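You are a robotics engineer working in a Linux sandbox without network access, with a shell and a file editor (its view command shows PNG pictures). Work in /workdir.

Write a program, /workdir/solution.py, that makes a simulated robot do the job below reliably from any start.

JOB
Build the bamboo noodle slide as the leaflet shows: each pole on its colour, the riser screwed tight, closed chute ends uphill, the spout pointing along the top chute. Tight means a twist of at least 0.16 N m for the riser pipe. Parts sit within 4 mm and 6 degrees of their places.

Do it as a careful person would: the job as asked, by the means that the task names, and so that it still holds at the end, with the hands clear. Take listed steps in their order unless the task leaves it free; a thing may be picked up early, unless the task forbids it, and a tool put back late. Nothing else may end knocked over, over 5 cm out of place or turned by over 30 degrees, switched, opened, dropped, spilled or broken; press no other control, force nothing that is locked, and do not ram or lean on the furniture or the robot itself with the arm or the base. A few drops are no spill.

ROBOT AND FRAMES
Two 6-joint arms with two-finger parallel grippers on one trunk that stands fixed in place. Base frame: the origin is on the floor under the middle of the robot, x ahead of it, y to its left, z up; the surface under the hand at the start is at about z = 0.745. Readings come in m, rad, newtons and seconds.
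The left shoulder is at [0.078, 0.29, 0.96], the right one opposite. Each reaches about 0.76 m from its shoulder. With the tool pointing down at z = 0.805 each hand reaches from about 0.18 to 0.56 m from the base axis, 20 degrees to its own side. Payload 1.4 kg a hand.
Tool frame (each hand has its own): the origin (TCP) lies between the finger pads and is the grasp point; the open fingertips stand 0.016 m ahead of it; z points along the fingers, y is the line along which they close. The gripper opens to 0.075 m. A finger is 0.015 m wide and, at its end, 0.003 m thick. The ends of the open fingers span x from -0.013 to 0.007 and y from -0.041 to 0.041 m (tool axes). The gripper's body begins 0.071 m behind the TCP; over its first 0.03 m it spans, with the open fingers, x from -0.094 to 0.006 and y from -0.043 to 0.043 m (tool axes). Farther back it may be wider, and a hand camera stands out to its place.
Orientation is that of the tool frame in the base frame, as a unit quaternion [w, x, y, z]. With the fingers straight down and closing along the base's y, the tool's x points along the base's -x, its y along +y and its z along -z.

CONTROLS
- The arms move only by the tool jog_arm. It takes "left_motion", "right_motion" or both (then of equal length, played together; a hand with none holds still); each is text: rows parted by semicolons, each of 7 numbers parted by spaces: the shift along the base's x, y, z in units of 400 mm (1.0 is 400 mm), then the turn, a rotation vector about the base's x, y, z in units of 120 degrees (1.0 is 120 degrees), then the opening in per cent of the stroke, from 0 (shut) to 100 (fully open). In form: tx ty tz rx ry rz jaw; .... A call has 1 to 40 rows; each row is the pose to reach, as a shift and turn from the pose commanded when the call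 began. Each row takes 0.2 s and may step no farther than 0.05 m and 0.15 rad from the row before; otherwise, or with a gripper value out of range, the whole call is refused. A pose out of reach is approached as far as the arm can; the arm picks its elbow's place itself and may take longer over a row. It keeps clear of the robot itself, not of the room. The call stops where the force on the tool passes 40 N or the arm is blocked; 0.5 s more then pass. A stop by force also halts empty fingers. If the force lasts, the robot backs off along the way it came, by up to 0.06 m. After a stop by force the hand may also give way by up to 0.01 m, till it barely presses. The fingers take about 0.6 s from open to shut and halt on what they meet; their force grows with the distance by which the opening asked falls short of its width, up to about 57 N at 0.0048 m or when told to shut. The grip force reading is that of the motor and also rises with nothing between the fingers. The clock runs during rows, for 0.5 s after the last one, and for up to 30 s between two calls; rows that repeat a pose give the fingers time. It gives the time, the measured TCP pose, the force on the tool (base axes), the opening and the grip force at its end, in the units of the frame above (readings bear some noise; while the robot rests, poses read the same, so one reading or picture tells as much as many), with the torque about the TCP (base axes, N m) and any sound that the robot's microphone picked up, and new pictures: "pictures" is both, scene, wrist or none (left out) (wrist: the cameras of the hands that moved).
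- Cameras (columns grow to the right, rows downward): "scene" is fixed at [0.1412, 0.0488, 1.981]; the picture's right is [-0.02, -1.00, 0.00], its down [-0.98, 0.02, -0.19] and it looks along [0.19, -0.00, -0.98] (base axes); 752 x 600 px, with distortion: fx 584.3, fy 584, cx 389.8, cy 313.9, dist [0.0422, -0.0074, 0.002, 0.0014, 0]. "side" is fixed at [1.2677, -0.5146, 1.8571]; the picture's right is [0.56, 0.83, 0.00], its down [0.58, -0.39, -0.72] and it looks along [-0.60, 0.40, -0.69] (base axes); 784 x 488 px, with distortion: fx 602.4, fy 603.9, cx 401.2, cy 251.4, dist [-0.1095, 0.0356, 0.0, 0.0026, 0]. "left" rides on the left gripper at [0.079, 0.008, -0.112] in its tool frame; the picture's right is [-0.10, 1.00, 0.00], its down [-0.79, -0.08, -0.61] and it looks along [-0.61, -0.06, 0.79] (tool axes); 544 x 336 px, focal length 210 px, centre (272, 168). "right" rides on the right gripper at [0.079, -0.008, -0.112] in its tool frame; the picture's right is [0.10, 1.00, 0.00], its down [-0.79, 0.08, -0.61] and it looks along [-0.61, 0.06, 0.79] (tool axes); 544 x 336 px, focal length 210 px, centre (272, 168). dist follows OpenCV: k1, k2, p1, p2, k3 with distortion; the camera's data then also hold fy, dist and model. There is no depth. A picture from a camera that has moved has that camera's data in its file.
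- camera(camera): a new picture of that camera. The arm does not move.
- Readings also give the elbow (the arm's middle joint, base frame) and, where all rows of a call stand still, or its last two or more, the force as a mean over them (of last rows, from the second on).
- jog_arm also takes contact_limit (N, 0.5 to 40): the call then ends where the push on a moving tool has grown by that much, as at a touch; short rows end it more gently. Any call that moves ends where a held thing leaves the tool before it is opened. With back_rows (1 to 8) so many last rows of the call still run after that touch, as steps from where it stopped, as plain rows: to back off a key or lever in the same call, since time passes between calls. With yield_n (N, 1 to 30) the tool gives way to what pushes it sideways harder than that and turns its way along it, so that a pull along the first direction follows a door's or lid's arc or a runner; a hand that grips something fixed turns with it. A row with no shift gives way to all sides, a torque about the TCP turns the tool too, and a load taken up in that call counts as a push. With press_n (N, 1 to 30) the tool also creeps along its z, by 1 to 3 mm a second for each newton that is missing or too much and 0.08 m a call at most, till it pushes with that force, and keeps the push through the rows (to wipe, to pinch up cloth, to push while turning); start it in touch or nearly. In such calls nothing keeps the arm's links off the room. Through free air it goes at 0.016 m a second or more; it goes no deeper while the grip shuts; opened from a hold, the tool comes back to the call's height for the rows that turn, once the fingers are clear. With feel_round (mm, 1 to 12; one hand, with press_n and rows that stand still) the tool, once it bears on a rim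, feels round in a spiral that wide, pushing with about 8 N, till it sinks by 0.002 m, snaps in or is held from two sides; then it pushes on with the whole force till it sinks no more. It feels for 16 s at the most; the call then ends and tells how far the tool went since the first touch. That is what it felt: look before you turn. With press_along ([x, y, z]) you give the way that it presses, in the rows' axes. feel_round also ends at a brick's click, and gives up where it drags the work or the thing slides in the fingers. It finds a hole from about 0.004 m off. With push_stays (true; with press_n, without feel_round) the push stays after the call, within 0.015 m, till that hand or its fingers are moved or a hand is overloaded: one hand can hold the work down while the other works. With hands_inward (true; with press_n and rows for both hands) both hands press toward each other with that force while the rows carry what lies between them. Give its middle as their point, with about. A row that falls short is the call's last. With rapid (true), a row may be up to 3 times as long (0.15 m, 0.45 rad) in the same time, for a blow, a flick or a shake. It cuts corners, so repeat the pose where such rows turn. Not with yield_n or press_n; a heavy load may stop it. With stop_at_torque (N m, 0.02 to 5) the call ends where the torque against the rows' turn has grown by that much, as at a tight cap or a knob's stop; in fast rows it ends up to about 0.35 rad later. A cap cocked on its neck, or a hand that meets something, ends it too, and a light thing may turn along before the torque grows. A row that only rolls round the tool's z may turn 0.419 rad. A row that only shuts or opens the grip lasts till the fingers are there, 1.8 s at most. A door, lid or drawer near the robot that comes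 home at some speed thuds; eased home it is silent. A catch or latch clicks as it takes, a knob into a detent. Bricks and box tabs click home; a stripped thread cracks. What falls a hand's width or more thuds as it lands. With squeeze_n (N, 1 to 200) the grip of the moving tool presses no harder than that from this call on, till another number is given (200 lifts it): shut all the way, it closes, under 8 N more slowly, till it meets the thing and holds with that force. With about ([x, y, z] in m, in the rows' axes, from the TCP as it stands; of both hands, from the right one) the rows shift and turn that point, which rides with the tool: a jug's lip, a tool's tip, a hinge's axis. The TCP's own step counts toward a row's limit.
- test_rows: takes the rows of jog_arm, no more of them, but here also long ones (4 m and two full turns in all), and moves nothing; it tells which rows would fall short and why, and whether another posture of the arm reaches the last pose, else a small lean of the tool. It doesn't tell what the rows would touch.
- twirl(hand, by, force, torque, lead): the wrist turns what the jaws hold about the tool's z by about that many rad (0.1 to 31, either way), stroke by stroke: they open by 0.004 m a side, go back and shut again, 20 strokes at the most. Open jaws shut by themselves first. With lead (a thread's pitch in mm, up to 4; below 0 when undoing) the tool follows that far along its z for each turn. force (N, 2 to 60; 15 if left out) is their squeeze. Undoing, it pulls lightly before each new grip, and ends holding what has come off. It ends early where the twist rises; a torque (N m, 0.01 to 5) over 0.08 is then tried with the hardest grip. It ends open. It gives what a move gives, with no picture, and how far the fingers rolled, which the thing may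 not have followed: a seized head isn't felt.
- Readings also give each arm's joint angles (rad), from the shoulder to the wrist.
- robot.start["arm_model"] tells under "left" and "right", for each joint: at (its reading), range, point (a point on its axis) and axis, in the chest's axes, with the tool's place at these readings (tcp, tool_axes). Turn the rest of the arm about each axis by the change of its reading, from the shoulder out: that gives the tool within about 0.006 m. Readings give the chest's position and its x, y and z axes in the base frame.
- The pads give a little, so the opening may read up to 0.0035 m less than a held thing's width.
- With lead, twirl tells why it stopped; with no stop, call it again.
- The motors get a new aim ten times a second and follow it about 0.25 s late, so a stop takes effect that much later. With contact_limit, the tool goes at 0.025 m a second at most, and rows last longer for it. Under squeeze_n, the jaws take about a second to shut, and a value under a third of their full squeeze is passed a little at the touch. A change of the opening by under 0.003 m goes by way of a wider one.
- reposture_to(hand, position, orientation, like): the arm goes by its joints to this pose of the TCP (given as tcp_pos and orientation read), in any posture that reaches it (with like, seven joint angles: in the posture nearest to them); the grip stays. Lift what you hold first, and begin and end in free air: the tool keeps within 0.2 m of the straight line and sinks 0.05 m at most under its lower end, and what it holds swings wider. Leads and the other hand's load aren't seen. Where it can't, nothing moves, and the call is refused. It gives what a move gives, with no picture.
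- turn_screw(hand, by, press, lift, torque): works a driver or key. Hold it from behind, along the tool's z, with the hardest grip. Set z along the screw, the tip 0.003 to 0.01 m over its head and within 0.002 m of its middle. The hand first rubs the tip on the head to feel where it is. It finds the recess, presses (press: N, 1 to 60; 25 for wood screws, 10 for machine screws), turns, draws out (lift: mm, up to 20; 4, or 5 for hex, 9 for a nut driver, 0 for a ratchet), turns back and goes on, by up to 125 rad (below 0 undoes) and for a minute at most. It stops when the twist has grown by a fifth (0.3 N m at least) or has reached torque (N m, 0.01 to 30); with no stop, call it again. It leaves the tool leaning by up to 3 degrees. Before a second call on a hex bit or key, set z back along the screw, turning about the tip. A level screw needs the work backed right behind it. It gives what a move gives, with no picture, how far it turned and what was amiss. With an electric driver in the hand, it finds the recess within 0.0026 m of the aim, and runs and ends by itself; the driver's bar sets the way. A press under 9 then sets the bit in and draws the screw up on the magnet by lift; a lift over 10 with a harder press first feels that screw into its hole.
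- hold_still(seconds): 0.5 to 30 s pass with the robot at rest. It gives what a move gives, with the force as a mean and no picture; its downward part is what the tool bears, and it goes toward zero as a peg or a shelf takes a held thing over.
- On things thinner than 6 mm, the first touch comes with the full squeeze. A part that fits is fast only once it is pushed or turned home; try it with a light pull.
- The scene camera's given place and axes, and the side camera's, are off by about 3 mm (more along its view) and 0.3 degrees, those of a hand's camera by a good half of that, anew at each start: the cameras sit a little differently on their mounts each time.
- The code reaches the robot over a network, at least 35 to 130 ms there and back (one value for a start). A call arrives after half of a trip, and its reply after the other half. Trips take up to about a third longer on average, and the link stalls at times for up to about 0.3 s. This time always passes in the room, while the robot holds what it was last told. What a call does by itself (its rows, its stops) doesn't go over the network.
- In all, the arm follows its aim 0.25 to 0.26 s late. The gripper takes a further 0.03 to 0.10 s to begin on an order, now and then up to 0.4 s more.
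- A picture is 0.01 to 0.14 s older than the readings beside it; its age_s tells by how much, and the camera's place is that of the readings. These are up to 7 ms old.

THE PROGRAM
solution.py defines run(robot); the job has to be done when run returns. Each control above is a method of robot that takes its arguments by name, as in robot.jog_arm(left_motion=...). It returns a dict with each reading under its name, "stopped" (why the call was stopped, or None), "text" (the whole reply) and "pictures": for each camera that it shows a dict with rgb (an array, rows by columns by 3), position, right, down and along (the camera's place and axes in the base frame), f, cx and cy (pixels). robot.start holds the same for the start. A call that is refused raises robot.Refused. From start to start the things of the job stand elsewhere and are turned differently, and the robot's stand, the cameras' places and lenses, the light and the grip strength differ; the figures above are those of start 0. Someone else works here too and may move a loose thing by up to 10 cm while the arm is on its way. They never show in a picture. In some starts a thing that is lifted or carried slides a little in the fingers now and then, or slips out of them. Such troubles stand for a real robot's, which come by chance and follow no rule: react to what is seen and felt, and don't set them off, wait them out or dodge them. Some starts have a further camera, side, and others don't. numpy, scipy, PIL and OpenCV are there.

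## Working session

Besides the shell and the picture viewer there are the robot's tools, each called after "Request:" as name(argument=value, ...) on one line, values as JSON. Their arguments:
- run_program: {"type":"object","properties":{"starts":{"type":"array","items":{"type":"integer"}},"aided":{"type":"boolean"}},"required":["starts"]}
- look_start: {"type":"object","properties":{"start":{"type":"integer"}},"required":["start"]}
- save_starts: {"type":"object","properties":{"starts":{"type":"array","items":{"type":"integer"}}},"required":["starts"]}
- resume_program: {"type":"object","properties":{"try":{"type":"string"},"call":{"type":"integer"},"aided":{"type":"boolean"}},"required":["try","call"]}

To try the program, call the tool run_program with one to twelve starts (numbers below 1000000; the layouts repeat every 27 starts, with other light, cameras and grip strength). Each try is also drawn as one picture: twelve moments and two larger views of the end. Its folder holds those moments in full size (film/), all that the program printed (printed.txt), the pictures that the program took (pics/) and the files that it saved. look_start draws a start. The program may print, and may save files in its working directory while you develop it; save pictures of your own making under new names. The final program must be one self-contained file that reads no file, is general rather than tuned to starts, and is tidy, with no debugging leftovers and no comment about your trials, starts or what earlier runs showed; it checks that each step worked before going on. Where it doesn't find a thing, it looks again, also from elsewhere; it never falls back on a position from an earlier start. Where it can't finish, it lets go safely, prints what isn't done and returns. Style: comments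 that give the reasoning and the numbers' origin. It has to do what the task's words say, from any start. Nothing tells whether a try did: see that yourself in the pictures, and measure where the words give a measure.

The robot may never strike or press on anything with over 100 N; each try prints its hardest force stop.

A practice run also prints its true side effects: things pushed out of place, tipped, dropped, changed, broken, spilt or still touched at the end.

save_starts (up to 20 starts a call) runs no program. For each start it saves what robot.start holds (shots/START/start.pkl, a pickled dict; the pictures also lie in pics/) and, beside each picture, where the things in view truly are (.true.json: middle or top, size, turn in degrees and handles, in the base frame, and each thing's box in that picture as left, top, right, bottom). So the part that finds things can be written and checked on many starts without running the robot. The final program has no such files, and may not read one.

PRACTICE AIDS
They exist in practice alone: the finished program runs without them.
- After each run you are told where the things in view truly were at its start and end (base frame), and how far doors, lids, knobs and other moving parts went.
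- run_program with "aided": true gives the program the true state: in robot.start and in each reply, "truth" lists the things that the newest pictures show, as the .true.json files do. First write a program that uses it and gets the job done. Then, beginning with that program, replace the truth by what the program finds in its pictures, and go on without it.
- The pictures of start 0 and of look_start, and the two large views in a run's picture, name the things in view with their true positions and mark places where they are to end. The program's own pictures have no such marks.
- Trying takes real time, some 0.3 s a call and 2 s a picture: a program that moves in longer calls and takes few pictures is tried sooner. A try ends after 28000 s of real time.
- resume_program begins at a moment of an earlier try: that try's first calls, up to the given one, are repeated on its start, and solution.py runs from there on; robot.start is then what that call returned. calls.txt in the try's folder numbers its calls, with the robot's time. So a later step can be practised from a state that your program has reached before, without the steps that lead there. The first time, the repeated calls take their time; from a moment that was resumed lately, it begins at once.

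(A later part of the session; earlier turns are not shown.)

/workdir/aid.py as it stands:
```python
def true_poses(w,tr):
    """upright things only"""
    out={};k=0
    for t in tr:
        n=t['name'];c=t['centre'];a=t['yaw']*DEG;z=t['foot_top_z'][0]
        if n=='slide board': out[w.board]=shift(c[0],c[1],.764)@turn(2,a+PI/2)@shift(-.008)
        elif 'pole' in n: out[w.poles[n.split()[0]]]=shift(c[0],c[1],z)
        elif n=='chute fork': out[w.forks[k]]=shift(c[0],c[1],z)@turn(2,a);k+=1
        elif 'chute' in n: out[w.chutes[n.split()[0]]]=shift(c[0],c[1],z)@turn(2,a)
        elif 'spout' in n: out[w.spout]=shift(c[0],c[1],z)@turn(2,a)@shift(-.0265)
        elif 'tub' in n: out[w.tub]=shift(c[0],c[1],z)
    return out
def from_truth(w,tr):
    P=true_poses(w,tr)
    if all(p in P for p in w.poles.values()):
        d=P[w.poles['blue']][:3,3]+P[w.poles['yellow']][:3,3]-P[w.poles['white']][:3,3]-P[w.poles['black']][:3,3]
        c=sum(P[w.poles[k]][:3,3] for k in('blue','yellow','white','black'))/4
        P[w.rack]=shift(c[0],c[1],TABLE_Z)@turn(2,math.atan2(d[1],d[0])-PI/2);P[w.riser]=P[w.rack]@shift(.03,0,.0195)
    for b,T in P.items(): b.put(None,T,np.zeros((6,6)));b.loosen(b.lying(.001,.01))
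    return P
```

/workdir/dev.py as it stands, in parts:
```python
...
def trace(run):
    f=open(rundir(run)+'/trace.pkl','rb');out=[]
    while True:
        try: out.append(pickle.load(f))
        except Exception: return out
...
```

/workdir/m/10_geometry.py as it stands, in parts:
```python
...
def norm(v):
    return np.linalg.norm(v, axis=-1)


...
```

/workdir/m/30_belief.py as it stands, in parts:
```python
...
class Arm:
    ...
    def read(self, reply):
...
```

```bash
cd /workdir && cat m/85_build.py; cat rec.py x/common.py x/drop.py
```

```text
# ---------------------------------------------------------------------------------------- building

class Builder(Hands):
    """Works through the leaflet, and after each step looks what is left to do."""

    def __init__(self, robot):
        super().__init__(robot)
        self.steps = self.world.steps = leaflet_steps(self.world)
        self.rng = np.random.default_rng(0)
        self.goal, self.buried, self.setbacks, self.fumbles = None, None, 0, 0
        self.shoves, self.preparing = 3, 8     # moves still allowed for the board and for staging the spout

    def open_sites(self):
        """What is left of the first step that is not done."""
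        for step in self.steps:
            for site, parts in step:
                for part in parts:
                    if site.passed and part.site is site and not site.fits(part):
                        self.examine(part)
                site.passed = any(site.fits(part) for part in parts)
            todo = [(site, parts) for site, parts in step if not site.passed]
            if todo:
                return todo
        return []

    def audit(self):
        """A last close look at the parts that only lie in their places and may have been nudged since."""
        world = self.world
        for part in (world.strainer, *world.chutes.values(), world.spout):
            if part.site:
                part.loosen(spread(0.0015, 0.0015, 0.0005, 0.01, 0.01, 0.01))
                # It is at its ends that a chute shows whether it has slid.
                for end in (0, -1) if part in world.chutes.values() else ():
                    self.peer(apply(part.pose(), part.kind.balls[end, :3]), through=[part])
                self.examine(part)
                say('audit', part.name, part.site and part.site.miss(part)[:3, 3] * 1e3)
        self.overview()

    def choose(self, todo):
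        """The next transfer, and the site that it serves."""
        world, whim = self.world, 0.4 * min(self.setbacks, 4)
        for site, parts in todo:
            free = [p for p in parts if p.site is site] or [p for p in parts if p.site is None]
            if all(p.T is None for p in free):
                self.hunt(free[0])
            if free[0] in world.chutes.values():
                self.check_chutes()
            free = [p for p in free if p.T is not None]
            for regrip in (False, True):
                moves = [m for p in free for m in [next_move(world, p, site, self.rng, whim, regrip=regrip)] if m]
                best = min(moves, key=lambda move: move.cost, default=None)
                if best and (best.cost < REGRIP or regrip):
                    return best, site
        # It may lie otherwise than believed. If a second look does not help, it is hemmed in.
        if free and self.setbacks % 2:
            self.buried = free[self.rng.integers(len(free))]
        else:
            for part in [p for p in free if p.site is None][:2]:
                self.relocate(part, [])
        raise Trouble("no hand can bring the %s to its place" % parts[0].name)

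    def unbury(self):
        """A move that helps to get at the part that is hemmed in, and where that move ends; or None."""
        move = self.buried and self.buried.T is not None and dig_out(self.world, self.buried, self.rng)
        if not move or move.part is self.buried:
            self.buried = None
        return (move, move.site) if move else None

    def prepare(self):
        """A move of the spout to where it can be taken from at the end, and that place; or None.

        The finished slide stands between the arms, so a part has to change sides before it is built."""
        world, (site, (spout,)) = self.world, self.steps[-1][0]
        if spout.T is None or self.preparing == 0:
            return None
        self.preparing -= 1
        offers, upright = all_offers(world, spout, self.rng), spout.kind.rests[:1]
        busy = [s._replace(pad=0.02) for b in world.known([spout]) for s in placed(b.kind.solids, b.pose())]
        spots = list(islice(stations(world, spout, upright, self.rng, busy), 300))
        with as_built(self.steps[:-1]):
            final = holds(world, spout, site, offers)
            # By then there will be more room in which to change the grip once more.
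            later = [up for spot in islice(stations(world, spout, upright, self.rng), 300) for up in holds(world, spout, spot, final)]
            for up in sorted(later, key=lambda up: up.cost)[:1]:
                final += [offer._replace(cost=offer.cost + REGRIP + up.cost) for offer in offers if offer.arm is up.arm]
            ups = [(up.cost, spot) for spot in spots for up in holds(world, spout, spot, final)[:1]]
            for here in holds(world, spout, Site(None, spout.pose()), final)[:1]:
                ups = [(cost, spot) for cost, spot in ups if cost + REGRIP < here.cost]
                self.preparing *= bool(ups)
        ups.sort(key=lambda up: up[0])
        ways = [(2 * cost + move.cost, move, spot) for k, (cost, spot) in enumerate(ups[:40])
                for move in [next_move(world, spout, spot, self.rng, regrip=k < 2)] if move]
        return min(ways, key=lambda way: way[0])[1:] if ways else None

    def make_room(self):
        """Slides the board away from the robot if the strainer or the red pole's fork would meet the
        shelf. That takes 3 cm at most. Tells whether it did."""
        world, board = self.world, self.world.board
        x = apply(board.pose(), [(*TUB_SEAT, 0), (*PEGS["red"], 0)])[:, 0]
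        room = min(x - [0.068, 0.036]) - SHELF[1][0]
        if room > 0.005 or self.shoves == 0:
            return False
        self.shoves -= 1
        for hold in holds(world, board, Site(None, board.pose()), all_offers(world, board, self.rng, 0.4 * self.setbacks))[:1]:
            say('PLAN board', room, hold.arm.name, hold.cost, hold.grip.T[:3, 3], hold.grip.T[:3, 2])
            self.park(world.other(hold.arm))
            self.shove(board, hold, np.array([0.016 - room, 0, 0]))
        return True

    def advance(self):
        """Does one transfer. Tells whether there was anything left to do."""
        world = self.world
        part = next((arm.load for arm in world.arms if arm.load), None)
        if part is None:
            self.inspect()
            mark(world, 'cycle')
            todo = self.open_sites()
            if not todo:
                self.audit()
                return bool(self.open_sites())
            if self.make_room():
                return True
            if world.riser.site is todo[0][0]:
                Wrench(self, world.riser.site).screw()
                self.setbacks = 0
                return True
            move, self.goal = self.unbury() or self.prepare() or self.choose(todo)
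            part, h = move.part, move.hold.before
            say('PLAN', part.name, h.arm.name, 'direct' if move.site is self.goal else move.site.local[:3, 3], '%.2f' % move.cost, h.grip.T[:3, 3], h.grip.T[:3, 2], h.grip.width)
            self.park(world.other(move.hold.arm))
            if move.hold.before.slide.any():
                self.shove(part, move.hold.before, move.hold.before.slide)
                return True
            self.take(part, move.hold.before)
            self.fumbles = 0
        # The way on is planned afresh for the grip as it has turned out.
        move = next_move(world, part, self.goal, self.rng, direct=self.fumbles < 2)
        if move is None:
            raise Trouble("there is no place for the %s" % part.name)
        say('then', 'direct' if move.site is self.goal else move.site.local[:3, 3], '%.2f' % move.cost)
        self.fumbles += 1
        self.put(part, move.site, move.hold)
        if move.site.support:
            self.setbacks = 0
        return True

    def build(self):
        # Without mishaps some 25 transfers are needed.
        for _ in range(100):
            try:
                if self.setbacks > 11 or not self.advance():
                    return
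            except (Trouble, self.robot.Refused) as trouble:
                say('TROUBLE', trouble)
                print(trouble)
                self.setbacks += 1

    def finish(self):
        """Sets down what is still held, takes the hands away and tells what is not done."""
        world = self.world
        for arm in world.arms:
            try:
                if arm.load:
                    move = next_move(world, arm.load, self.goal, self.rng, direct=False)
                    if move:
                        self.put(move.part, move.site, move.hold)
                self.park(arm)
            except (Trouble, self.robot.Refused) as trouble:
                print(trouble)
        left = [parts[0].name for step in self.steps for site, parts in step if not any(site.fits(p) for p in parts)]
        print("not in place: " + ", ".join(left) if left else "the slide is built")
# ---- development recorder
import pickle,time,os,base64,zlib
np.set_printoptions(precision=4,suppress=True,linewidth=170,legacy='1.25')
import re
def snap(w):
    nodes=w.belief.nodes;ix=lambda n:None if n is None else nodes.index(n);out=[]
    for n in nodes:
        d={k:v for k,v in n.__dict__.items() if k not in('belief','kind','parent','load','camera','index','found','lens','site')}
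        if d.get('grip') is not None: d['grip']=tuple(d['grip'])
        for k in('parent','load'):
            if hasattr(n,k): d['@'+k]=ix(getattr(n,k))
        if getattr(n,'site',None): d['#site']=(ix(n.site.support),n.site.local)
        out.append(d)
    return zlib.compress(pickle.dumps((w.belief.P.astype(np.float64),out,{k:v for k,v in w.__dict__.items() if isinstance(v,(bool,int,float,str))})),1)
def restore(w,s):
    P,out,misc=pickle.loads(zlib.decompress(s));w.belief.P=P;nodes=w.belief.nodes;w.__dict__.update(misc)
    for n,d in zip(nodes,out):
        for k,v in d.items():
            if k[0]=='@': setattr(n,k[1:],None if v is None else nodes[v])
            elif k=='grip' and v is not None: n.grip=Grip(*v)
            elif k=='#site': n.site=min((s for st in getattr(w,'steps',None) or leaflet_steps(w) for s,_ in st if s.support is nodes[v[0]]),key=lambda s:np.abs(s.local-v[1]).sum())
            else: setattr(n,k,v)
def overlay(w,view,sc=2,text=''):
    im=cv2.resize((255*(view.rgb[:,:,::-1]/255)**.7).astype(np.uint8),None,fx=sc,fy=sc,interpolation=cv2.INTER_CUBIC)
    sh=w.scenery();rays=w.rays(view,sh)
    for i,(s,T) in enumerate(sh):
        t=Trace(rays,i,s,T)
        if t.count:
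            t.scan(2);ok=(np.minimum(2.5*t.score,1)*np.exp(-(t.offset/1.3)**2)).max(1)>.4
            for u,o,tl in zip(t.uv,ok,t.telling): cv2.circle(im,tuple(int(v) for v in((u+.5)*sc-.5)*16),12,(255,255,0) if o else (255,0,255) if tl else (160,160,160),-1,cv2.LINE_AA,4)
    cv2.putText(im,text,(4,14),0,.5,(0,255,255),1)
    return im
class Spy:
    """counts calls and logs them"""
    def __init__(s,robot,n=0):
        s._r=robot;s.n=n;s.start=robot.start;s.Refused=robot.Refused;s.t0=time.time();s.tr=0;s.f=open('trace.pkl','wb');s.rig=None;s.clock=0;s.pics=0
    def put(s,*a): pickle.dump(a,s.f);s.f.flush()
    def __getattr__(s,k):
        def f(**kw):
            t=time.time();r=getattr(s._r,k)(**kw);s.tr+=time.time()-t;s.n+=1;s.clock=r.get('clock',s.clock);s.pics+=len(r.get('pictures') or ())
            s.put('call',s.n,k,kw,{a:b for a,b in r.items() if a not in('pictures','scene','side','left','right')})
            if k!='camera':
                t=[l for l in r['text'].split('\n') if not l.startswith(('clock','left_','right_','left joints','right joints','chest','truth'))]
                if t or r['stopped']: note('   [%d]'%s.n,k,{a:b for a,b in kw.items() if 'motion' not in a},'|'.join(t)[:300],'STOP:' if r['stopped'] else '',r['stopped'] or '')
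            return r
        return f
def spy_on(robot,n=0):
    global SPY
    SPY=Spy(robot,n);old=World.observe
    def observe(w,view):
        before=snap(w);v=old(w,view);SPY.put('look',SPY.n,view.camera.name,before,snap(w),{b.name+str(b.index.start):c for b,c in v.seen.items()});return v
    World.observe=observe
    return SPY
LOG=[]
def note(*a):
    if not LOG: LOG.append(open('log.txt','w'))
    print(re.sub(r'(\d\.\d{4})\d+',r'\1',' '.join(map(str,a))),file=LOG[0],flush=True)
def say(*a): note('[%d %.0fs]'%(SPY.n,SPY.clock),*a)
def mark(w,tag): SPY.put('mark',SPY.n,tag,snap(w));say('MARK',tag)
def done(): say('real %.0f s, robot calls %.0f s, %d pics'%(time.time()-SPY.t0,SPY.tr,SPY.pics))
import traceback
def begin(robot,cls=Builder):
    if RESUME:
        spy=spy_on(robot,RESUME[0]);names=[d['name'] for d in pickle.loads(zlib.decompress(base64.b64decode(RESUME[1])))[1][2:6] if 'grey' in d]
        st=dict(robot.start);st['pictures']={c:robot.camera(camera=c)['pictures'][c] for c in names}
        spy.start=st;rig=cls(spy);restore(rig.world,base64.b64decode(RESUME[1]))
        for c in st['pictures']: rig.world.view(c,st['pictures'][c])
        return rig
    rig=cls(spy_on(robot));rig.survey();mark(rig.world,'surveyed');return rig
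class Clumsy(Builder):
    """practice only: opens the jaws on the way"""
    def setup(s,names,seed): s.names=names;s.done=set();s.r=np.random.default_rng(seed);s.armed=False
    def travel(s,arm,goal,but=()):
        p=arm.load
        s.armed=bool(p and hasattr(s,'done') and p not in s.done and any(n in p.name for n in s.names))
        super().travel(arm,goal,but)
    def jog(s,arm,postures,**o):
        if getattr(s,'armed',False):
            s.armed=False;p=arm.load;s.done.add(p);n=max(1,int(len(postures)*s.r.uniform(.1,1)))
            super().jog(arm,postures[:n]);say('INDUCED',p.name,p.middle())
            arm.opening=min(arm.grip.opening,STROKE);arm.load=None;p.lose();super().jog(arm,[arm.aimed]*3)
            raise Trouble('induced drop')
        super().jog(arm,postures,**o)
    def locate(s,part,views,area):
        r=super().locate(part,views,area)
        T=s.robot.camera(camera='scene').get('truth')
        if T: say('  TRUE',[(t['centre'],t['yaw'],t['tilt']) for t in T if part.name.split()[0] in t['name'] and part.name.split()[-1] in t['name'] and (part.T is None or math.dist(t['centre'],part.middle())<.05)])
        return r
def run(robot):
    rig=None
    try:
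        rig=begin(robot,Clumsy);rig.setup(NAMES,int(rig.world.board.T[0,3]*1e5));rig.build();rig.finish();w=rig.world
        for step in rig.steps:
            for site,parts in step:
                for p in parts:
                    if p.site is site: m=site.miss(p);say('FINAL',p.name,(m[:3,3]*1e3).round(1),(rotvec(m)/DEG).round(1))
    except Exception: note(traceback.format_exc());print(traceback.format_exc()[-600:])
    finally: done()
NAMES=('pole','riser','fork','tub','strainer','chute','spout')
```

```bash
cd /workdir && cat show.sh near.py ov.py ed.py; ./show.sh runs/021_start0 700 1110 200 190 | grep -v "^   \[" | grep -E "PLAN|TROUBLE|INDUCED|locate|TRUE|shut|RESULT|then|at \[" | head -90
```

```text
#!/bin/bash
awk -v a=$2 -v b=$3 'match($0,/\[[0-9]+/){n=substr($0,RSTART+1,RLENGTH-1)+0; if(n>=a&&n<=b)print}' /workdir/runs/$1/log.txt | grep -vE "MARK|inspect \[\]" | cut -c1-${5:-140} | head -${4:-25}
"""python3 near.py run call arm ...: what the arm was nearest to after these calls"""
exec(open('dev.py').read())
run=sys.argv[1];tr=trace(run)
for a in sys.argv[2:]:
    n=int(a);c=[e for e in tr if e[0]=='call' and e[1]==n][0];e=[e for e in tr if e[0]=='look' and e[1]<=n][-1];w=world_of(run,e[4]);w.read(c[4])
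    arm=w.arms['right_motion' in c[3]];F=arm.links(arm.q);B=[('hand%d'%i,apply(F[6],b[:3]),b[3],b[:3]) for i,b in enumerate(hand_balls(arm.width))]
    B+=[('link%d'%k,apply(F[k],b[:3]),b[3],b[:3]) for k,bs in ARM_BALLS for b in bs]
    P=np.array([b[1] for b in B]);r=np.array([b[2] for b in B]);o=[]
    for name,S in [('furn%d'%i,[s]) for i,s in enumerate(FURNITURE)]+[(b.name,placed(b.kind.solids,b.pose())) for b in w.known()]+[('table',[block((-1,-1,0),(1,1,TABLE_Z))]),('other',arm_solids(w.other(arm),w.other(arm).q,.075))]:
        g=gaps(S,P,r);k=g.argmin();o.append((g[k],'%s %.0f %s%s@%s'%(name,g[k]*1e3,B[k][0],(B[k][3]*1e3).round().astype(int),(P[k]*1e3).round().astype(int))))
    print(n,arm.name,'F',arm.force,'M',arm.moment,'slack %.2f'%arm.slack(arm.q),' | '.join(x for g,x in sorted(o)[:3]))
"""python3 ov.py run cols scale call... : overlays after the looks (call numbers, or a-b ranges; suffix :cam filter)"""
exec(open('dev.py').read())
run,cols,sc=sys.argv[1],int(sys.argv[2]),float(sys.argv[3]);L=[e for e in trace(run) if e[0]=='look'];ims=[]
for a in sys.argv[4:]:
    a,_,cam=a.partition(':');a,_,b=a.partition('-');b=b or a
    for e in L:
        if int(a)<=e[1]<=int(b) and (not cam or e[2] in cam.replace('w','left right')):
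            w=world_of(run,e[4]);v=view_of(w,run,e);im=overlay(w,v,sc,'%d %s'%e[1:3])
            if e[2] in('left','right'): im=im[::-1,::-1].copy();cv2.putText(im,'%d %s'%e[1:3],(4,14),0,.5,(0,255,255),1)
            ims.append(im)
sheet(ims,cols)
def edit(f,*pairs):
    f='/workdir/m/'+[x for x in __import__('os').listdir('/workdir/m') if x.startswith(str(f))][0] if isinstance(f,int) else f
    s=open(f).read()
    for a,b in pairs:
        if isinstance(a,tuple):
            assert s.count(a[0])==1,(f,a,s.count(a[0]));i=s.index(a[0]);j=s.index(a[1],i) if a[1] else len(s);s=s[:i]+b+s[j:];continue
        assert s.count(a)==1,(f,a,s.count(a))
        s=s.replace(a,b)
    open(f,'w').write(s)awk: fatal: cannot open file `/workdir/runs/runs/021_start0/log.txt' for reading: No such file or directory
```

```bash
cd /workdir && ./show.sh 021_start0 700 1110 400 170 | grep -v "^   \[" | grep -E "PLAN|TROUBLE|INDUCED|locate|TRUE|shut|RESULT|at \[" | head -80
```

```text
[702 1315s] at [ 0.0009 -0.0003  0.0003  0.0018  0.003   0.001 ] [-3.7 -0.3  0.4]
[703 1316s] shut 0.0214 0.022 [-5.   -0.2   1.19]
[706 1321s] INDUCED fork [ 0.638  -0.0821  0.8786]
[707 1323s] TROUBLE induced drop
[715 1338s] locate fork [ 0.5454 -0.0593  0.7652] 2 (1.1831, 0.5853, 0.9192) (array([ 0.5456, -0.0599,  0.7646]), array([-0.0001, -0.0028, -1.    ]))
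[719 1338s]   TRUE [([0.545, -0.056, 0.765], 20.0, 180)]
[719 1338s] PLAN fork left direct 2.98 [-0.     -0.0045  0.0205] [ 0.      0.2588 -0.9659] 0.022
[727 1388s] at [ 0.0002 -0.0004  0.001  -0.0017  0.0075  0.0003] [-3.1  1.  -0.2]
[728 1389s] shut 0.0214 0.022 [ 0.25 -0.24  0.15]
[752 1416s] RESULT fork site [0.3915 0.3893 0.2721] [ 0.1725 -0.0081 -0.1564] [164.4453 191.    ] True
[756 1428s] PLAN fork left [0.5579 0.1544 0.756 ] 6.76 [ 0.0145 -0.0072  0.0089] [-0.866  0.5   -0.   ] 0.0178
[764 1472s] at [ 0.0036  0.0009  0.0039 -0.0026  0.0005  0.0016] [ 3.  -1.6 -0.6]
[765 1474s] TROUBLE the hand does not get to the fork
[768 1481s] PLAN fork left [0.5849 0.1738 0.756 ] 7.09 [ 0.0145 -0.0072  0.0089] [-0.866  0.5   -0.   ] 0.0178
[775 1524s] at [ 0.001  -0.0002  0.0009 -0.0027  0.003   0.0025] [ 3.3 -0.5 -1. ]
[776 1526s] shut 0.0177 0.0178 [-0.02  0.32  0.18]
[786 1551s] RESULT fork station [ 0.1896 -0.4795 37.823 ] [-179.8961   -0.1889    0.0853] [ 70.1096 114.    ] True
[789 1558s] PLAN fork right [ 0.3713 -0.2436  0.756 ] 6.62 [-0.0085  0.      0.0108] [0.866 0.    0.5  ] 0.068
[797 1600s] at [ 0.0003 -0.0008  0.0011 -0.0034 -0.0015 -0.0002] [-3.7 -0.3 -0.4]
[798 1602s] shut 0.0674 0.068 [-0.19  0.39  0.41]
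[808 1628s] RESULT fork station [-0.0755 -2.4652 -0.4316] [ 0.2608 -0.0372  0.0144] [80.6636 86.    ] True
[811 1633s] PLAN fork right direct 3.96 [-0.0111  0.      0.0319] [ 0.9659  0.     -0.2588] 0.068
[817 1671s] at [-0.0009 -0.0004  0.0001  0.005  -0.0006 -0.0029] [-1.2 -0.4 -0.3]
[818 1672s] shut 0.0672 0.068 [-1.43 -0.55  1.27]
[843 1702s] RESULT fork site [-0.2707 -0.5138  0.0429] [-0.1184  0.2875  0.6428] [195.2195 217.    ] True
[848 1717s] PLAN fork left [0.5563 0.1987 0.756 ] 7.73 [-0.0085  0.      0.0108] [0.866 0.    0.5  ] 0.068
[857 1754s] at [ 0.0008  0.0001  0.0017 -0.0014  0.0013 -0.0013] [ 1.1 -0.7  0.2]
[858 1756s] shut 0.0674 0.068 [ 1.97 -0.05  0.34]
[869 1784s] RESULT fork station [ 0.0642 -1.7707 -0.5811] [0.1821 0.0149 0.0398] [43.0778 87.    ] True
[872 1792s] PLAN fork left direct 3.16 [-0.011  0.     0.016] [1. 0. 0.] 0.068
[880 1817s] at [ 0.      0.      0.0029 -0.0025  0.0002  0.0004] [11.4 -0.2 -1.4]
[881 1818s] shut 0.0674 0.068 [ 0.21  0.17 -0.21]
[893 1841s] TROUBLE it cannot be seen how the fork lies in the hand
[915 1868s] RESULT fork site [ 0.7076 -1.3249 -8.8034] [ 0.0466 -0.0642  0.2572] [143.0534 233.    ] True
[920 1888s] PLAN fork left direct 1.19 [-0.     -0.0294  0.0346] [ 0.      0.1305 -0.9914] 0.022
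[927 1900s] at [ 0.0005 -0.0003  0.0006 -0.002   0.0032 -0.0007] [0.5 0.1 0.8]
[928 1902s] shut 0.0214 0.022 [ 1.37 -0.69  1.38]
[952 1925s] RESULT fork site [ 0.5145  0.9073 -5.8461] [ 0.7295 -0.2229 -0.4182] [ 78.5334 129.    ] True
[957 1938s] PLAN fork left direct 1.19 [-0.     -0.0294  0.0346] [ 0.      0.1305 -0.9914] 0.022
[964 1951s] at [ 0.001   0.0001  0.0002 -0.001   0.0033 -0.0034] [ 1.3 -0.6  1.1]
[965 1952s] shut 0.0214 0.022 [-1.18  1.65  0.61]
[990 1977s] RESULT fork site [ 0.1023 -0.3937 -8.4687] [0.2249 0.144  0.2402] [ 90.5273 121.    ] True
[996 1992s] PLAN fork left direct 1.16 [-0.     -0.0033  0.0201] [ 0.      0.1305 -0.9914] 0.022
[1003 2005s] at [-0.0001  0.0004 -0.0013  0.001  -0.0001  0.0005] [ 0.1 -0.8  1.4]
[1004 2006s] shut 0.0283 0.022 [-0.66  0.94  0.58]
[1006 2010s] TROUBLE the fork does not lie well in the fingers
[1010 2018s] PLAN fork left direct 1.15 [-0.     -0.0033  0.0201] [ 0.      0.1305 -0.9914] 0.022
[1019 2033s] at [-0.0007  0.0004  0.0013 -0.0011 -0.0005 -0.0006] [-2.8  4.1 -1.9]
[1020 2035s] shut 0.0281 0.022 [-0.35  0.71  0.06]
[1022 2039s] TROUBLE the fork does not lie well in the fingers
[1026 2046s] PLAN fork left direct 1.18 [-0.     -0.0294  0.0346] [ 0.      0.1305 -0.9914] 0.022
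[1033 2059s] at [ 0.0003 -0.0009 -0.0007  0.0038  0.0039 -0.0011] [0.1 0.3 0.6]
[1034 2060s] shut 0.0214 0.022 [ 0.84 -0.64  1.66]
[1058 2084s] RESULT fork site [ 2.2894 -0.538  -6.9197] [ 1.0315 -0.4858 -0.0615] [ 74.6788 109.    ] True
[1063 2098s] PLAN fork left direct 1.14 [-0.     -0.0033  0.0201] [ 0.      0.1305 -0.9914] 0.022
[1070 2111s] at [ 0.0011 -0.0005  0.0006  0.0033  0.0095  0.0019] [-0.2  0.8  0.4]
[1071 2112s] shut 0.0281 0.022 [-0.46  0.64  0.73]
[1073 2116s] TROUBLE the fork does not lie well in the fingers
[1077 2124s] PLAN fork right direct 1.37 [-0.     -0.0057  0.0207] [ 0.      0.3827 -0.9239] 0.022
[1091 2153s] locate fork [0.3327 0.098  0.7848] 2 (1.0384, 0.4690, 0.9043) (array([0.3328, 0.0978, 0.7845]), array([0.0042, 0.0012, 1.    ]))
[1095 2153s]   TRUE [([0.331, 0.101, 0.785], 164.0, 0)]
[1095 2153s] TROUBLE the fork is not where it was
[1099 2162s] PLAN fork left [0.534  0.2291 0.745 ] 3.69 [-0.      0.0255  0.0352] [-0.     -0.1305 -0.9914] 0.022
[1105 2189s] at [-0.     -0.      0.0002 -0.0003 -0.001  -0.0018] [ 0.4 -0.3  0.5]
[1106 2190s] shut 0.0214 0.022 [ 1.46 -0.49  0.58]
```

```bash
cd /workdir && ./show.sh 021_start0 560 915 400 170 | grep -v "^   \[" | grep -E "INDUCED|locate|TRUE|refit|slipped|pregrasp|load" | tail -42; python3 ov.py 021_start0 3 1 853:w 860:w 869:w 876:w 883:w 888-893:w
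```

```text
[698 1310s] pregrasp fork [32.4685 45.    ] [-0.0006  0.0003 -0.     -0.0001 -0.0005 -0.0021]
[705 1318s] load fork [-0.0011  0.     -0.0005 -0.0038 -0.0067  0.0082] [28.809 35.   ] 0.0214
[706 1321s] INDUCED fork [ 0.638  -0.0821  0.8786]
[715 1338s] locate fork [ 0.5454 -0.0593  0.7652] 2 (1.1831, 0.5853, 0.9192) (array([ 0.5456, -0.0599,  0.7646]), array([-0.0001, -0.0028, -1.    ]))
[719 1338s]   TRUE [([0.545, -0.056, 0.765], 20.0, 180)]
[723 1383s] pregrasp fork [54.3972 57.    ] [ 0.      0.0001 -0.0001  0.0005  0.0017 -0.0027]
[730 1391s] load fork [ 0.0006 -0.     -0.0015  0.0118 -0.0053 -0.015 ] [59.1043 69.    ] 0.0214
[734 1396s] load fork [ 0.0008 -0.     -0.0018  0.0132 -0.004  -0.0145] [76.7717 93.    ] 0.0214
[738 1403s] load fork [ 0.0007  0.     -0.0017  0.011  -0.0023 -0.015 ] [134.8087 153.    ] 0.0214
[747 1411s] load fork [ 0.0008 -0.     -0.0019  0.0137 -0.0064 -0.0141] [145.1771 165.    ] 0.0214
[758 1466s] pregrasp fork [71.7849 76.    ] [ 0.      0.0002 -0.0002  0.0009 -0.0006  0.0007]
[770 1520s] pregrasp fork [71.5124 75.    ] [ 0.      0.     -0.      0.0001  0.      0.0002]
[778 1527s] load fork [-0.0002 -0.0003 -0.0013 -0.0214 -0.0072 -0.0227] [83.1701 89.    ] 0.0177
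[780 1543s] load fork [-0.0002 -0.0003 -0.0012 -0.0212 -0.007  -0.0213] [77.6733 88.    ] 0.0177
[792 1595s] pregrasp fork [64.0402 88.    ] [ 0.      0.0003 -0.0001  0.0022 -0.0018  0.0003]
[800 1604s] load fork [ 0.0007  0.0001 -0.0018  0.0064  0.0061  0.0018] [80.9943 85.    ] 0.0674
[802 1620s] load fork [ 0.0032  0.0001  0.0012  0.0018 -0.0128  0.0056] [82.1058 91.    ] 0.0674
[813 1666s] pregrasp fork [89.0585 94.    ] [-0.      0.0001 -0.0001  0.0007  0.0001 -0.0003]
[820 1674s] load fork [ 0.001   0.     -0.0006 -0.0002  0.0082  0.0006] [ 99.361 103.   ] 0.0672
[824 1680s] load fork [ 0.0011  0.0001 -0.0008 -0.0018  0.0029 -0.0007] [119.0417 157.    ] 0.0672
[829 1690s] load fork [ 0.0012  0.     -0.0007 -0.0014  0.0049 -0.0008] [132.1543 162.    ] 0.0672
[838 1698s] load fork [ 0.0012  0.     -0.0008 -0.0011  0.0035 -0.0018] [ 94.9209 104.    ] 0.0672
[851 1748s] pregrasp fork [36.4654 58.    ] [ 0.      0.0005 -0.0006 -0.0076  0.0004 -0.0002]
[860 1758s] load fork [-0.0003 -0.0001 -0.0021  0.0037 -0.0028  0.0046] [30.9888 80.    ] 0.0674
[860 1758s] refit fork 30.9887 80.0 (0.2032, 0.5277, 0.5162) [-0.0127 -0.0008  0.002  -0.0552  0.4063  0.0061]
[863 1777s] load fork [-0.0005 -0.     -0.0016  0.0024 -0.008   0.0061] [25.7819 83.    ] 0.0674
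[863 1777s] refit fork 25.7818 83.0 (0.2192, 0.5454, 0.5320) [-0.0091  0.0009  0.0032  0.0345  0.3809 -0.0085]
[869 1784s] refit fork 43.0778 87.0 (0.1215, 0.4774, 0.4120) [-0.0002  0.0002  0.0211  0.0201  0.0072  0.0048]
[874 1810s] pregrasp fork [44.8832 91.    ] [-0.     -0.0002  0.0004 -0.0006 -0.0001  0.0001]
[874 1810s] refit fork 44.8832 91.0 (0.1015, 0.3831, 0.3980) [-0.0001  0.0001  0.0218  0.0197 -0.0033 -0.0044]
[883 1820s] load fork [-0.0006 -0.     -0.0049 -0.     -0.0015  0.    ] [26.3037 89.    ] 0.0674
[883 1820s] refit fork 26.3036 89.0 (0.0669, 0.4406, 0.3095) [-0.0011  0.0012  0.0204  0.0492 -0.0056 -0.1022]
[888 1830s] load fork [-0.0024 -0.0001 -0.0022  0.0078 -0.0721 -0.0186] [ 65.0022 141.    ] 0.0674
[888 1830s] refit fork 65.0022 141.0 (0.1982, 0.3718, 0.4522) [-0.0002  0.0001  0.0201 -0.0111 -0.0647 -0.0077]
[893 1841s] load fork [-0.0025 -0.0002 -0.0041  0.01   -0.0252 -0.0414] [ 53.0372 145.    ] 0.0674
[893 1841s] refit fork 53.0371 145.0 (0.1376, 0.2249, 0.4500) [-0.0006  0.0009 -0.002   0.0445  0.0283  0.0013]
[897 1844s] load fork [-0.0022 -0.0002 -0.0032  0.0095 -0.0399 -0.0421] [ 52.3545 140.    ] 0.0674
[897 1844s] refit fork 52.3544 140.0 (0.2106, 0.3807, 0.4635) [ 0.0009 -0.0002  0.0204 -0.0222 -0.1189 -0.0064]
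[901 1852s] load fork [-0.0019 -0.0002 -0.0037  0.0108 -0.011  -0.0406] [ 68.5264 149.    ] 0.0674
[901 1852s] refit fork 68.5264 149.0 (0.1612, 0.2363, 0.4804) [-0.0007  0.0009 -0.0013  0.0381  0.0163 -0.0002]
[910 1862s] load fork [-0.0018 -0.0003 -0.0041  0.0105  0.0026 -0.0384] [ 53.7937 115.    ] 0.0674
[910 1862s] refit fork 53.7937 115.0 (0.1258, 0.2235, 0.4664) [-0.0006  0.0015 -0.0012  0.0436  0.0143 -0.0064]
```

View /workdir/v/m.png

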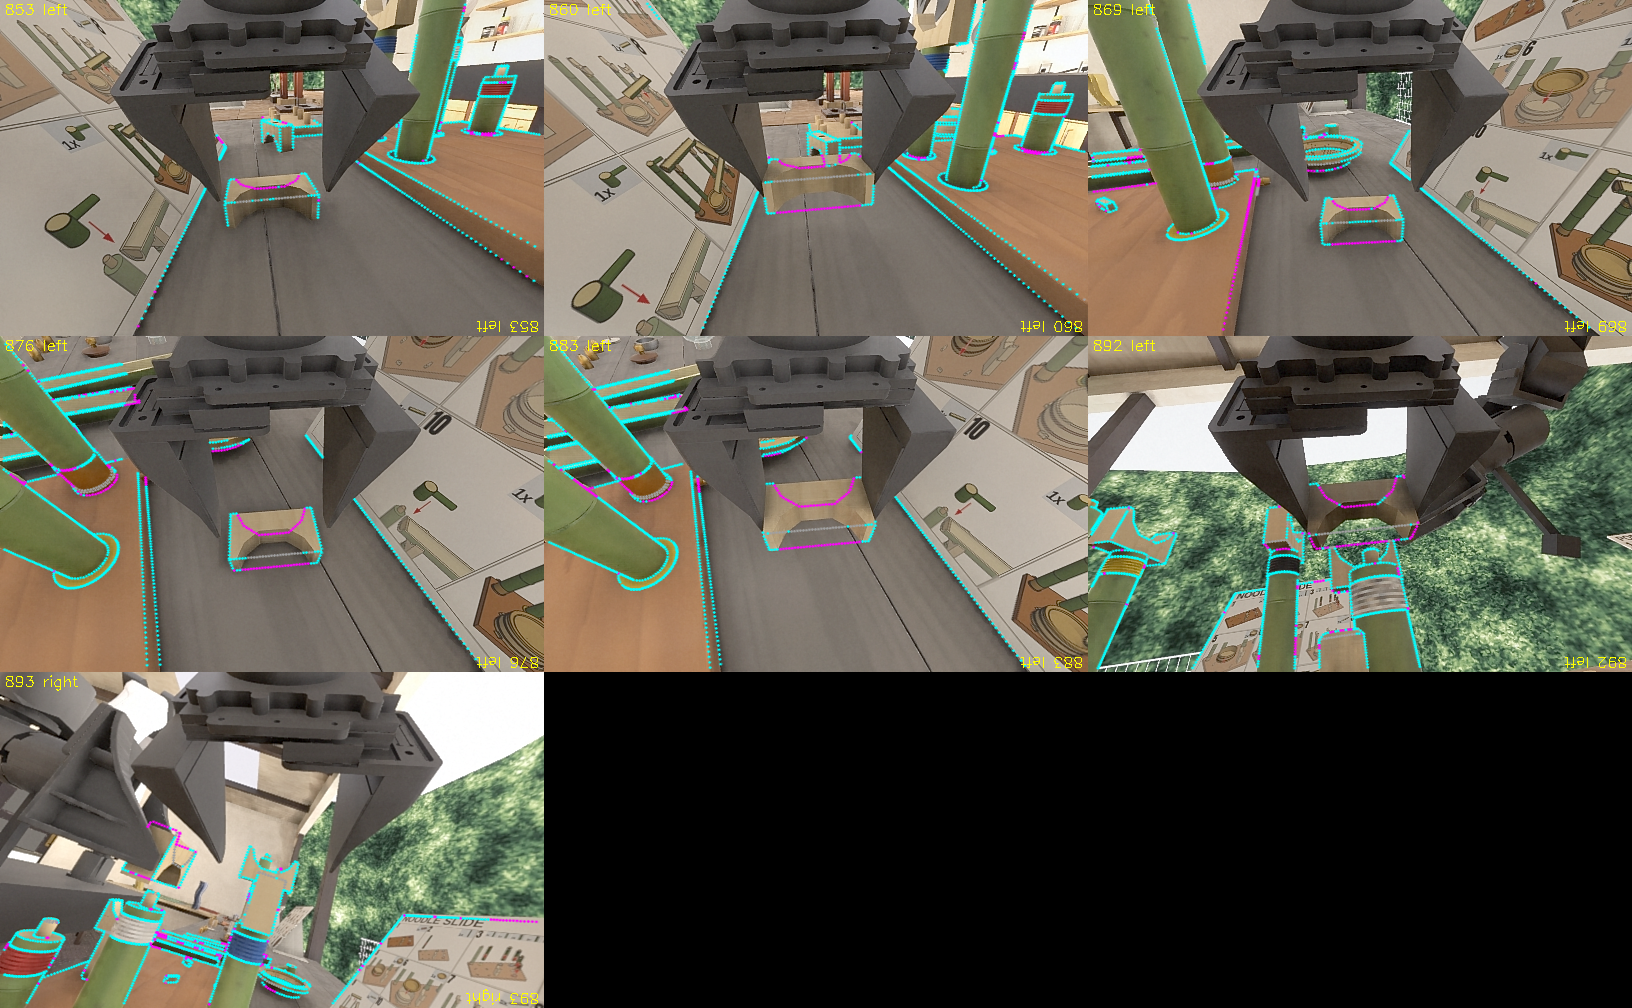

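```bash
cd /workdir && ./show.sh 021_start0 500 700 400 190 | grep -v "^   \[" | grep -E "INDUCED|locate|TRUE|fallen|TROUBLE|PLAN" | tail -32; echo; ./show.sh 021_start7 780 1110 600 170 | grep -E "PLAN|TROUBLE|INDUCED|locate|TRUE|shut|RESULT|STOP" | head -70
```

```text
[524 971s]   TRUE [([0.293, -0.025, 0.78], 47.0, 90)]
[524 971s] PLAN red pole right direct 3.03 [-0.0105  0.      0.0878] [ 0.866  0.    -0.5  ] 0.01
[561 1032s] PLAN fork left direct 0.79 [-0.     -0.0045  0.0205] [ 0.      0.2588 -0.9659] 0.022
[572 1051s] INDUCED fork [0.5074 0.1322 0.8827]
[573 1053s] TROUBLE induced drop
[576 1060s]   fallen fork (0.5711, 0.5126, 0.8088) (0.0, 0.0, 0.0)
[581 1074s]   fallen fork (1.0412, 0.5421, 0.8986) (0.0, 0.0, 0.0)
[581 1074s] locate fork [0.5029 0.1529 0.7651] 2 (1.0412, 0.5421, 0.8986) (array([0.503, 0.153, 0.765]), array([-0.0013, -0.0004,  1.    ]))
[585 1074s]   TRUE [([0.502, 0.156, 0.765], 11.0, 0)]
[585 1074s] PLAN fork left direct 0.82 [-0.     -0.0057  0.0207] [ 0.      0.3827 -0.9239] 0.022
[621 1130s] PLAN fork right direct 0.79 [-0.     -0.0085  0.0201] [ 0.      0.7071 -0.7071] 0.022
[631 1149s] INDUCED fork [ 0.5104 -0.0535  0.9244]
[632 1151s] TROUBLE induced drop
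[635 1156s]   fallen fork (0.3751, 0.5022, 0.6545) (0.4549, 0.5341, 0.7080)
[639 1167s]   fallen fork (0.8783, 0.5634, 0.8011) (0.0, 0.0, 0.0)
[639 1167s] locate fork [ 0.4356 -0.0849  0.7557] 2 (0.8783, 0.5634, 0.8011) (array([ 0.4357, -0.0854,  0.7564]), array([-0.2018,  0.9794, -0.0026]))
[643 1167s]   TRUE [([0.435, -0.082, 0.756], -64.0, 90)]
[643 1167s] PLAN fork left direct 1.01 [-0.     -0.0085  0.0201] [ 0.      0.7071 -0.7071] 0.022
[657 1196s] INDUCED fork [0.4606 0.0439 0.9684]
[658 1197s] TROUBLE induced drop
[661 1204s]   fallen fork (0.5587, 0.4988, 0.8211) (0.0, 0.0, 0.0)
[666 1214s]   fallen fork (1.0969, 0.5622, 0.9034) (0.0, 0.0, 0.0)
[666 1214s] locate fork [0.4963 0.1137 0.7643] 2 (1.0969, 0.5622, 0.9034) (array([0.4968, 0.114 , 0.7648]), array([ 0.0021, -0.0017,  1.    ]))
[670 1214s]   TRUE [([0.496, 0.117, 0.765], -73.0, 0)]
[670 1214s] PLAN fork right direct 1.32 [-0.     -0.0077  0.0205] [ 0.      0.6088 -0.7934] 0.022
[683 1254s] INDUCED fork [0.4242 0.0712 0.9922]
[684 1256s] TROUBLE induced drop
[687 1263s]   fallen fork (0.6400, 0.4781, 0.8664) (0.0, 0.0, 0.0)
[691 1272s]   fallen fork (1.1165, 0.5331, 0.9169) (0.0, 0.0, 0.0)
[691 1272s] locate fork [0.5948 0.1759 0.7559] 2 (1.1165, 0.5331, 0.9169) (array([0.5947, 0.1758, 0.7559]), array([-0.4721,  0.8815,  0.0012]))
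[695 1272s]   TRUE [([0.594, 0.18, 0.756], -62.0, 90)]
[695 1272s] PLAN fork right direct 1.96 [-0.     -0.0359  0.0291] [ 0.      0.7934 -0.6088] 0.022

[797 1391s] RESULT fork site [-0.092  -0.297   0.2186] [ 0.0145  0.3311 -0.2603] [160.7899 185.    ] True
[801 1404s] PLAN fork right direct 1.99 [-0.     -0.0085  0.0201] [ 0.      0.7071 -0.7071] 0.022
[808 1418s] shut 0.0213 0.022 [-4.21  1.21  0.51]
[809 1421s] TROUBLE the right arm was stopped: stopped in row 9 (right hand): the force on the tool passed its limit at 40 N (the readings are from after the stop); the c
[810 1424s] INDUCED fork [ 0.5797 -0.2328  0.9717]
[811 1426s] TROUBLE induced drop
[818 1441s] locate fork [ 0.5817 -0.2268  0.7643] 2 (0.8750, 0.5534, 0.8206) (array([ 0.5816, -0.2279,  0.7647]), array([0.0021, 0.0018, 1.    ]))
[822 1441s]   TRUE [([0.587, -0.228, 0.765], -19.0, 0)]
[822 1441s] PLAN fork right direct 1.02 [-0.     -0.0067  0.0207] [ 0.     0.5   -0.866] 0.022
[829 1451s] shut 0.0213 0.022 [-2.96 -0.2   0.71]
[853 1481s] RESULT fork site [-0.0726  0.0668  0.0251] [-0.0434 -0.0309 -1.0886] [134.4281 175.    ] True
[866 1513s] locate fork [0.577  0.0284 0.756 ] 2 (1.0518, 0.5418, 0.9190) (array([0.5774, 0.0268, 0.7553]), array([0.2117, 0.9773, 0.0023]))
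[870 1513s]   TRUE [([0.582, 0.028, 0.756], -102.0, 90)]
[870 1513s] TROUBLE no hand can bring the fork to its place
[874 1521s] TROUBLE no hand can bring the fork to its place
[876 1521s] PLAN fork left direct 0.76 [-0.     -0.0057  0.0207] [ 0.      0.3827 -0.9239] 0.022
[883 1536s] shut 0.0213 0.022 [-1.51 -0.05  0.52]
[893 1554s] RESULT fork station [ 0.2731 -3.0681 -0.1477] [-0.0512 -0.0555  0.1095] [67.6196 70.    ] True
[897 1561s] PLAN fork left direct 2.13 [ 0.0145 -0.0072  0.0089] [-0.866  0.5   -0.   ] 0.0178
[905 1578s] shut 0.0174 0.0178 [-2.72  1.35  0.69]
[915 1591s] RESULT fork station [ 0.1415  0.23   39.4533] [179.11     0.1214  -0.9481] [60.2429 94.    ] True
[918 1599s] PLAN fork left direct 0.95 [-0.     -0.0057  0.0207] [ 0.      0.3827 -0.9239] 0.022
[926 1611s] shut 0.0213 0.022 [2.49 0.11 0.19]
[951 1642s] RESULT fork site [ 0.3557 -0.0902  0.2017] [ 0.1717 -0.0105 -0.4126] [125.0819 149.    ] True
[956 1657s] PLAN fork right direct 4.73 [0.0085 0.     0.0382] [-0.866  0.    -0.5  ] 0.068
[963 1671s] TROUBLE the hand does not get to the fork
[967 1678s] PLAN fork right [ 0.5068 -0.0231  0.745 ] 5.94 [0.0064 0.     0.0402] [-0.7071  0.     -0.7071] 0.068
[975 1693s] shut 0.0671 0.068 [ 0.01 -0.29  0.44]
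[986 1711s] RESULT fork station [ 0.2884 -0.4042  0.0318] [0.0005 0.0073 0.0228] [30.6642 55.    ] True
[989 1716s] PLAN fork right direct 0.72 [-0.     -0.0045  0.0205] [ 0.      0.2588 -0.9659] 0.022
[996 1727s] shut 0.0211 0.022 [-0.97 -0.03  0.16]
[1020 1760s] RESULT fork site [ 5.509  -4.8852 -3.5355] [-0.0651 -1.0541 -0.1005] [ 31.5827 155.    ] False
[1030 1806s] locate fork [ 0.271  -0.1085  0.7988] 2 (0.9131, 0.5153, 0.7834) (array([ 0.271 , -0.1085,  0.7989]), array([-0.8221, -0.5694,  0.0031]))
[1034 1806s]   TRUE [([0.275, -0.109, 0.799], -55.0, 90)]
[1034 1806s] TROUBLE the fork did not stay where it was put
[1037 1818s] PLAN fork left [0.2417 0.4743 0.779 ] 7.14 [-0.     -0.0371  0.0249] [ 0.      0.9659 -0.2588] 0.022
[1046 1845s] shut 0.0265 0.022 [-0.59  0.33  0.01]
[1048 1849s] TROUBLE the fork does not lie well in the fingers
[1052 1860s] PLAN fork left [0.2504 0.4517 0.779 ] 5.77 [-0.     -0.0371  0.0249] [ 0.      0.9659 -0.2588] 0.022
[1060 1888s] shut 0.0265 0.022 [0.21 0.41 0.56]
[1062 1892s] TROUBLE the fork does not lie well in the fingers
[1066 1902s] PLAN fork left [0.5474 0.1353 0.779 ] 7.25 [-0.     -0.0371  0.0249] [ 0.      0.9659 -0.2588] 0.022
[1074 1929s] shut 0.0263 0.022 [ 0.78 -1.71  0.89]
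[1076 1932s] TROUBLE the fork does not lie well in the fingers
[1080 1942s] PLAN fork left [0.5132 0.2642 0.779 ] 7.31 [-0.     -0.0371  0.0249] [ 0.      0.9659 -0.2588] 0.022
[1088 1971s] shut 0.0265 0.022 [ 0.14 -1.71  0.31]
[1090 1975s] TROUBLE the fork does not lie well in the fingers
[1094 1986s] PLAN fork left [0.5075 0.1164 0.779 ] 7.27 [-0.     -0.0371  0.0249] [ 0.      0.9659 -0.2588] 0.022
[1103 2013s] shut 0.0265 0.022 [ 0.42 -2.4   0.87]
[1105 2016s] TROUBLE the fork does not lie well in the fingers
[1109 2026s] PLAN fork left [0.4935 0.2327 0.779 ] 7.43 [-0.     -0.0371  0.0249] [ 0.      0.9659 -0.2588] 0.022
```

```bash
cd /workdir && ./show.sh 021_start7 801 811 30 330; python3 near.py 021_start7 808 809; python3 ov.py 021_start7 3 1 803-807:w 1039-1044:w 1049-1058:w
```

```text
[801 1404s] inspect ['black pole 5/14']
[801 1404s] PLAN fork right direct 1.99 [-0.     -0.0085  0.0201] [ 0.      0.7071 -0.7071] 0.022
[803 1411s] pregrasp fork [46.1523 61.    ] [-0.0015  0.0006 -0.0002 -0.0009 -0.0011 -0.002 ]
[807 1417s] at [0.0003 0.0003 0.0001 0.0018 0.0045 0.0058] [-5.8  1.   0.4]
[808 1418s] shut 0.0213 0.022 [-4.21  1.21  0.51]
   [809] jog_arm {} stops so far: 1, the hardest at 40 N|stopped in row 9 (right hand): the force on the tool passed its limit at 40 N (the readings are from after the stop); the commanded pose is now the measured one STOP: stopped in row 9 (right hand): the force on the tool passed its limit at 40 N (the readings are from after
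[809 1421s] TROUBLE the right arm was stopped: stopped in row 9 (right hand): the force on the tool passed its limit at 40 N (the readings are from after the stop); the commanded pose is now the measured one
[809 1421s] then direct 0.14
   [810] jog_arm {} stops so far: 1, the hardest at 40 N  
[810 1424s] INDUCED fork [ 0.5797 -0.2328  0.9717]
   [811] jog_arm {} heard: thud|stops so far: 1, the hardest at 40 N  
[811 1426s] TROUBLE induced drop
808 right F [-4.21  1.21  0.51] M [-0.03 -0.01  0.02] slack 0.58 fork -6 hand32[  2 -16 -19]@[ 684 -385  775] | table 3 hand0[ 5 13 14]@[ 678 -351  750] | rack 23 hand83[  88    0 -122]@[ 582 -472  788]
809 right F [10.7 -2.8 -2. ] M [0.  0.1 0. ] slack 0.52 fork -6 hand23[ -3 -13  14]@[ 678 -361  776] | table 23 hand22[  5 -13  14]@[ 674 -364  771] | rack 34 hand82[  83    0 -118]@[ 567 -464  818]
```

View /workdir/v/m.png

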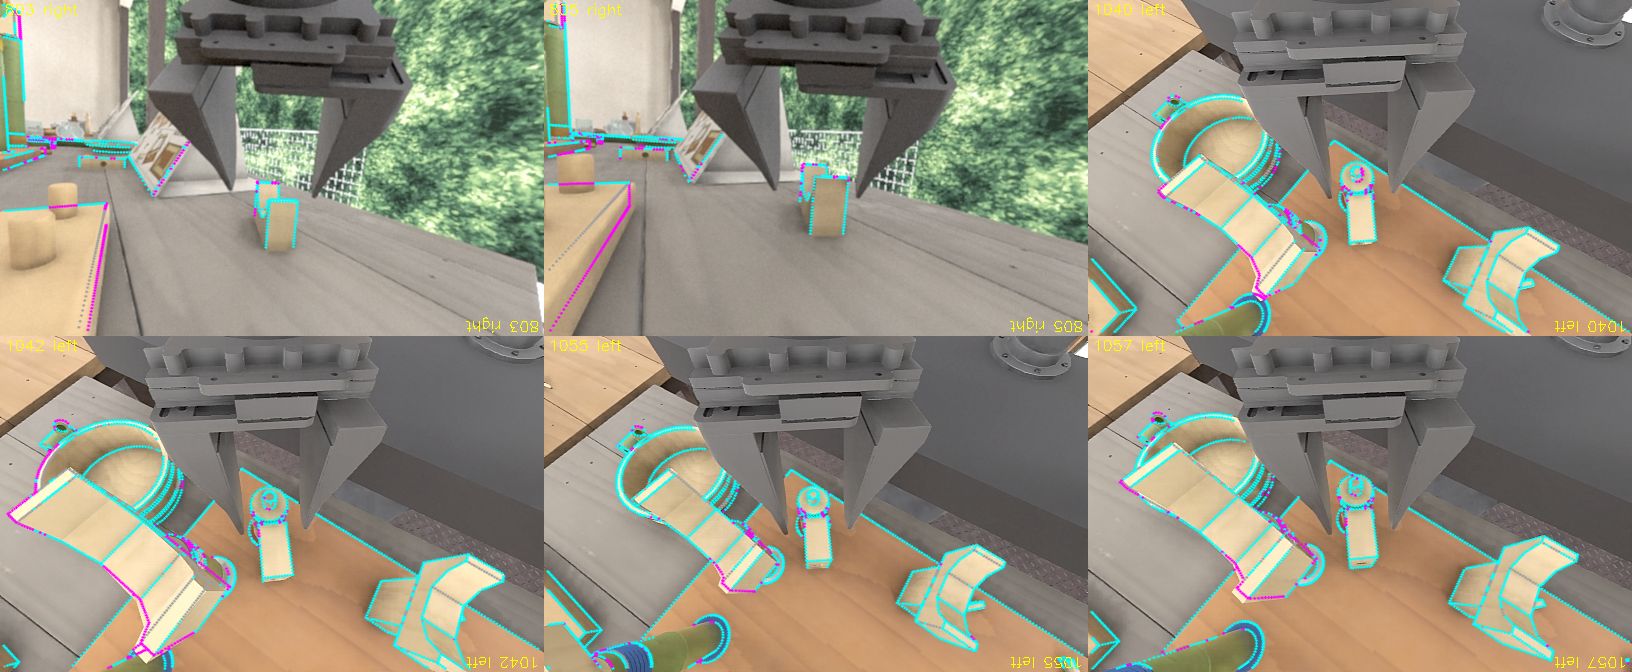

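```bash
cd /workdir && cat > t.py <<'E'
exec(open('dev.py').read())
tr=trace('021_start7')
for e in tr:
    if e[0]=='call' and 802<=e[1]<=810 and e[2]!='camera': print(e[1],np.array(e[4]['right_joint angles']),e[4]['right_tcp_pos'],e[4]['right_wrist_force'],len(e[3].get('right_motion','').split(';')))
# force reading against the elbow angle over many runs
import glob,os
R=[]
for d in sorted(glob.glob('runs/01[789]*')+glob.glob('runs/02*')):
    for e in trace(os.path.basename(d)):
        if e[0]=='call' and e[2]=='jog_arm':
            s='left' if 'left_motion' in e[3] else 'right'
            R.append((e[4][s+'_joint angles'][3],norm(np.array(e[4][s+'_wrist_force'])),bool(e[4]['stopped'])))
R=np.array(R)
for a in np.arange(.3,1.5,.1):
    k=(R[:,0]>=a)&(R[:,0]<a+.1)
    if k.any(): print('%.1f'%a,k.sum(),np.percentile(R[k,1],[50,90,100]).round(1),R[k,2].sum())
E
python3 t.py
```

```text
bash:  9012 Killed                     python3 t.py
```

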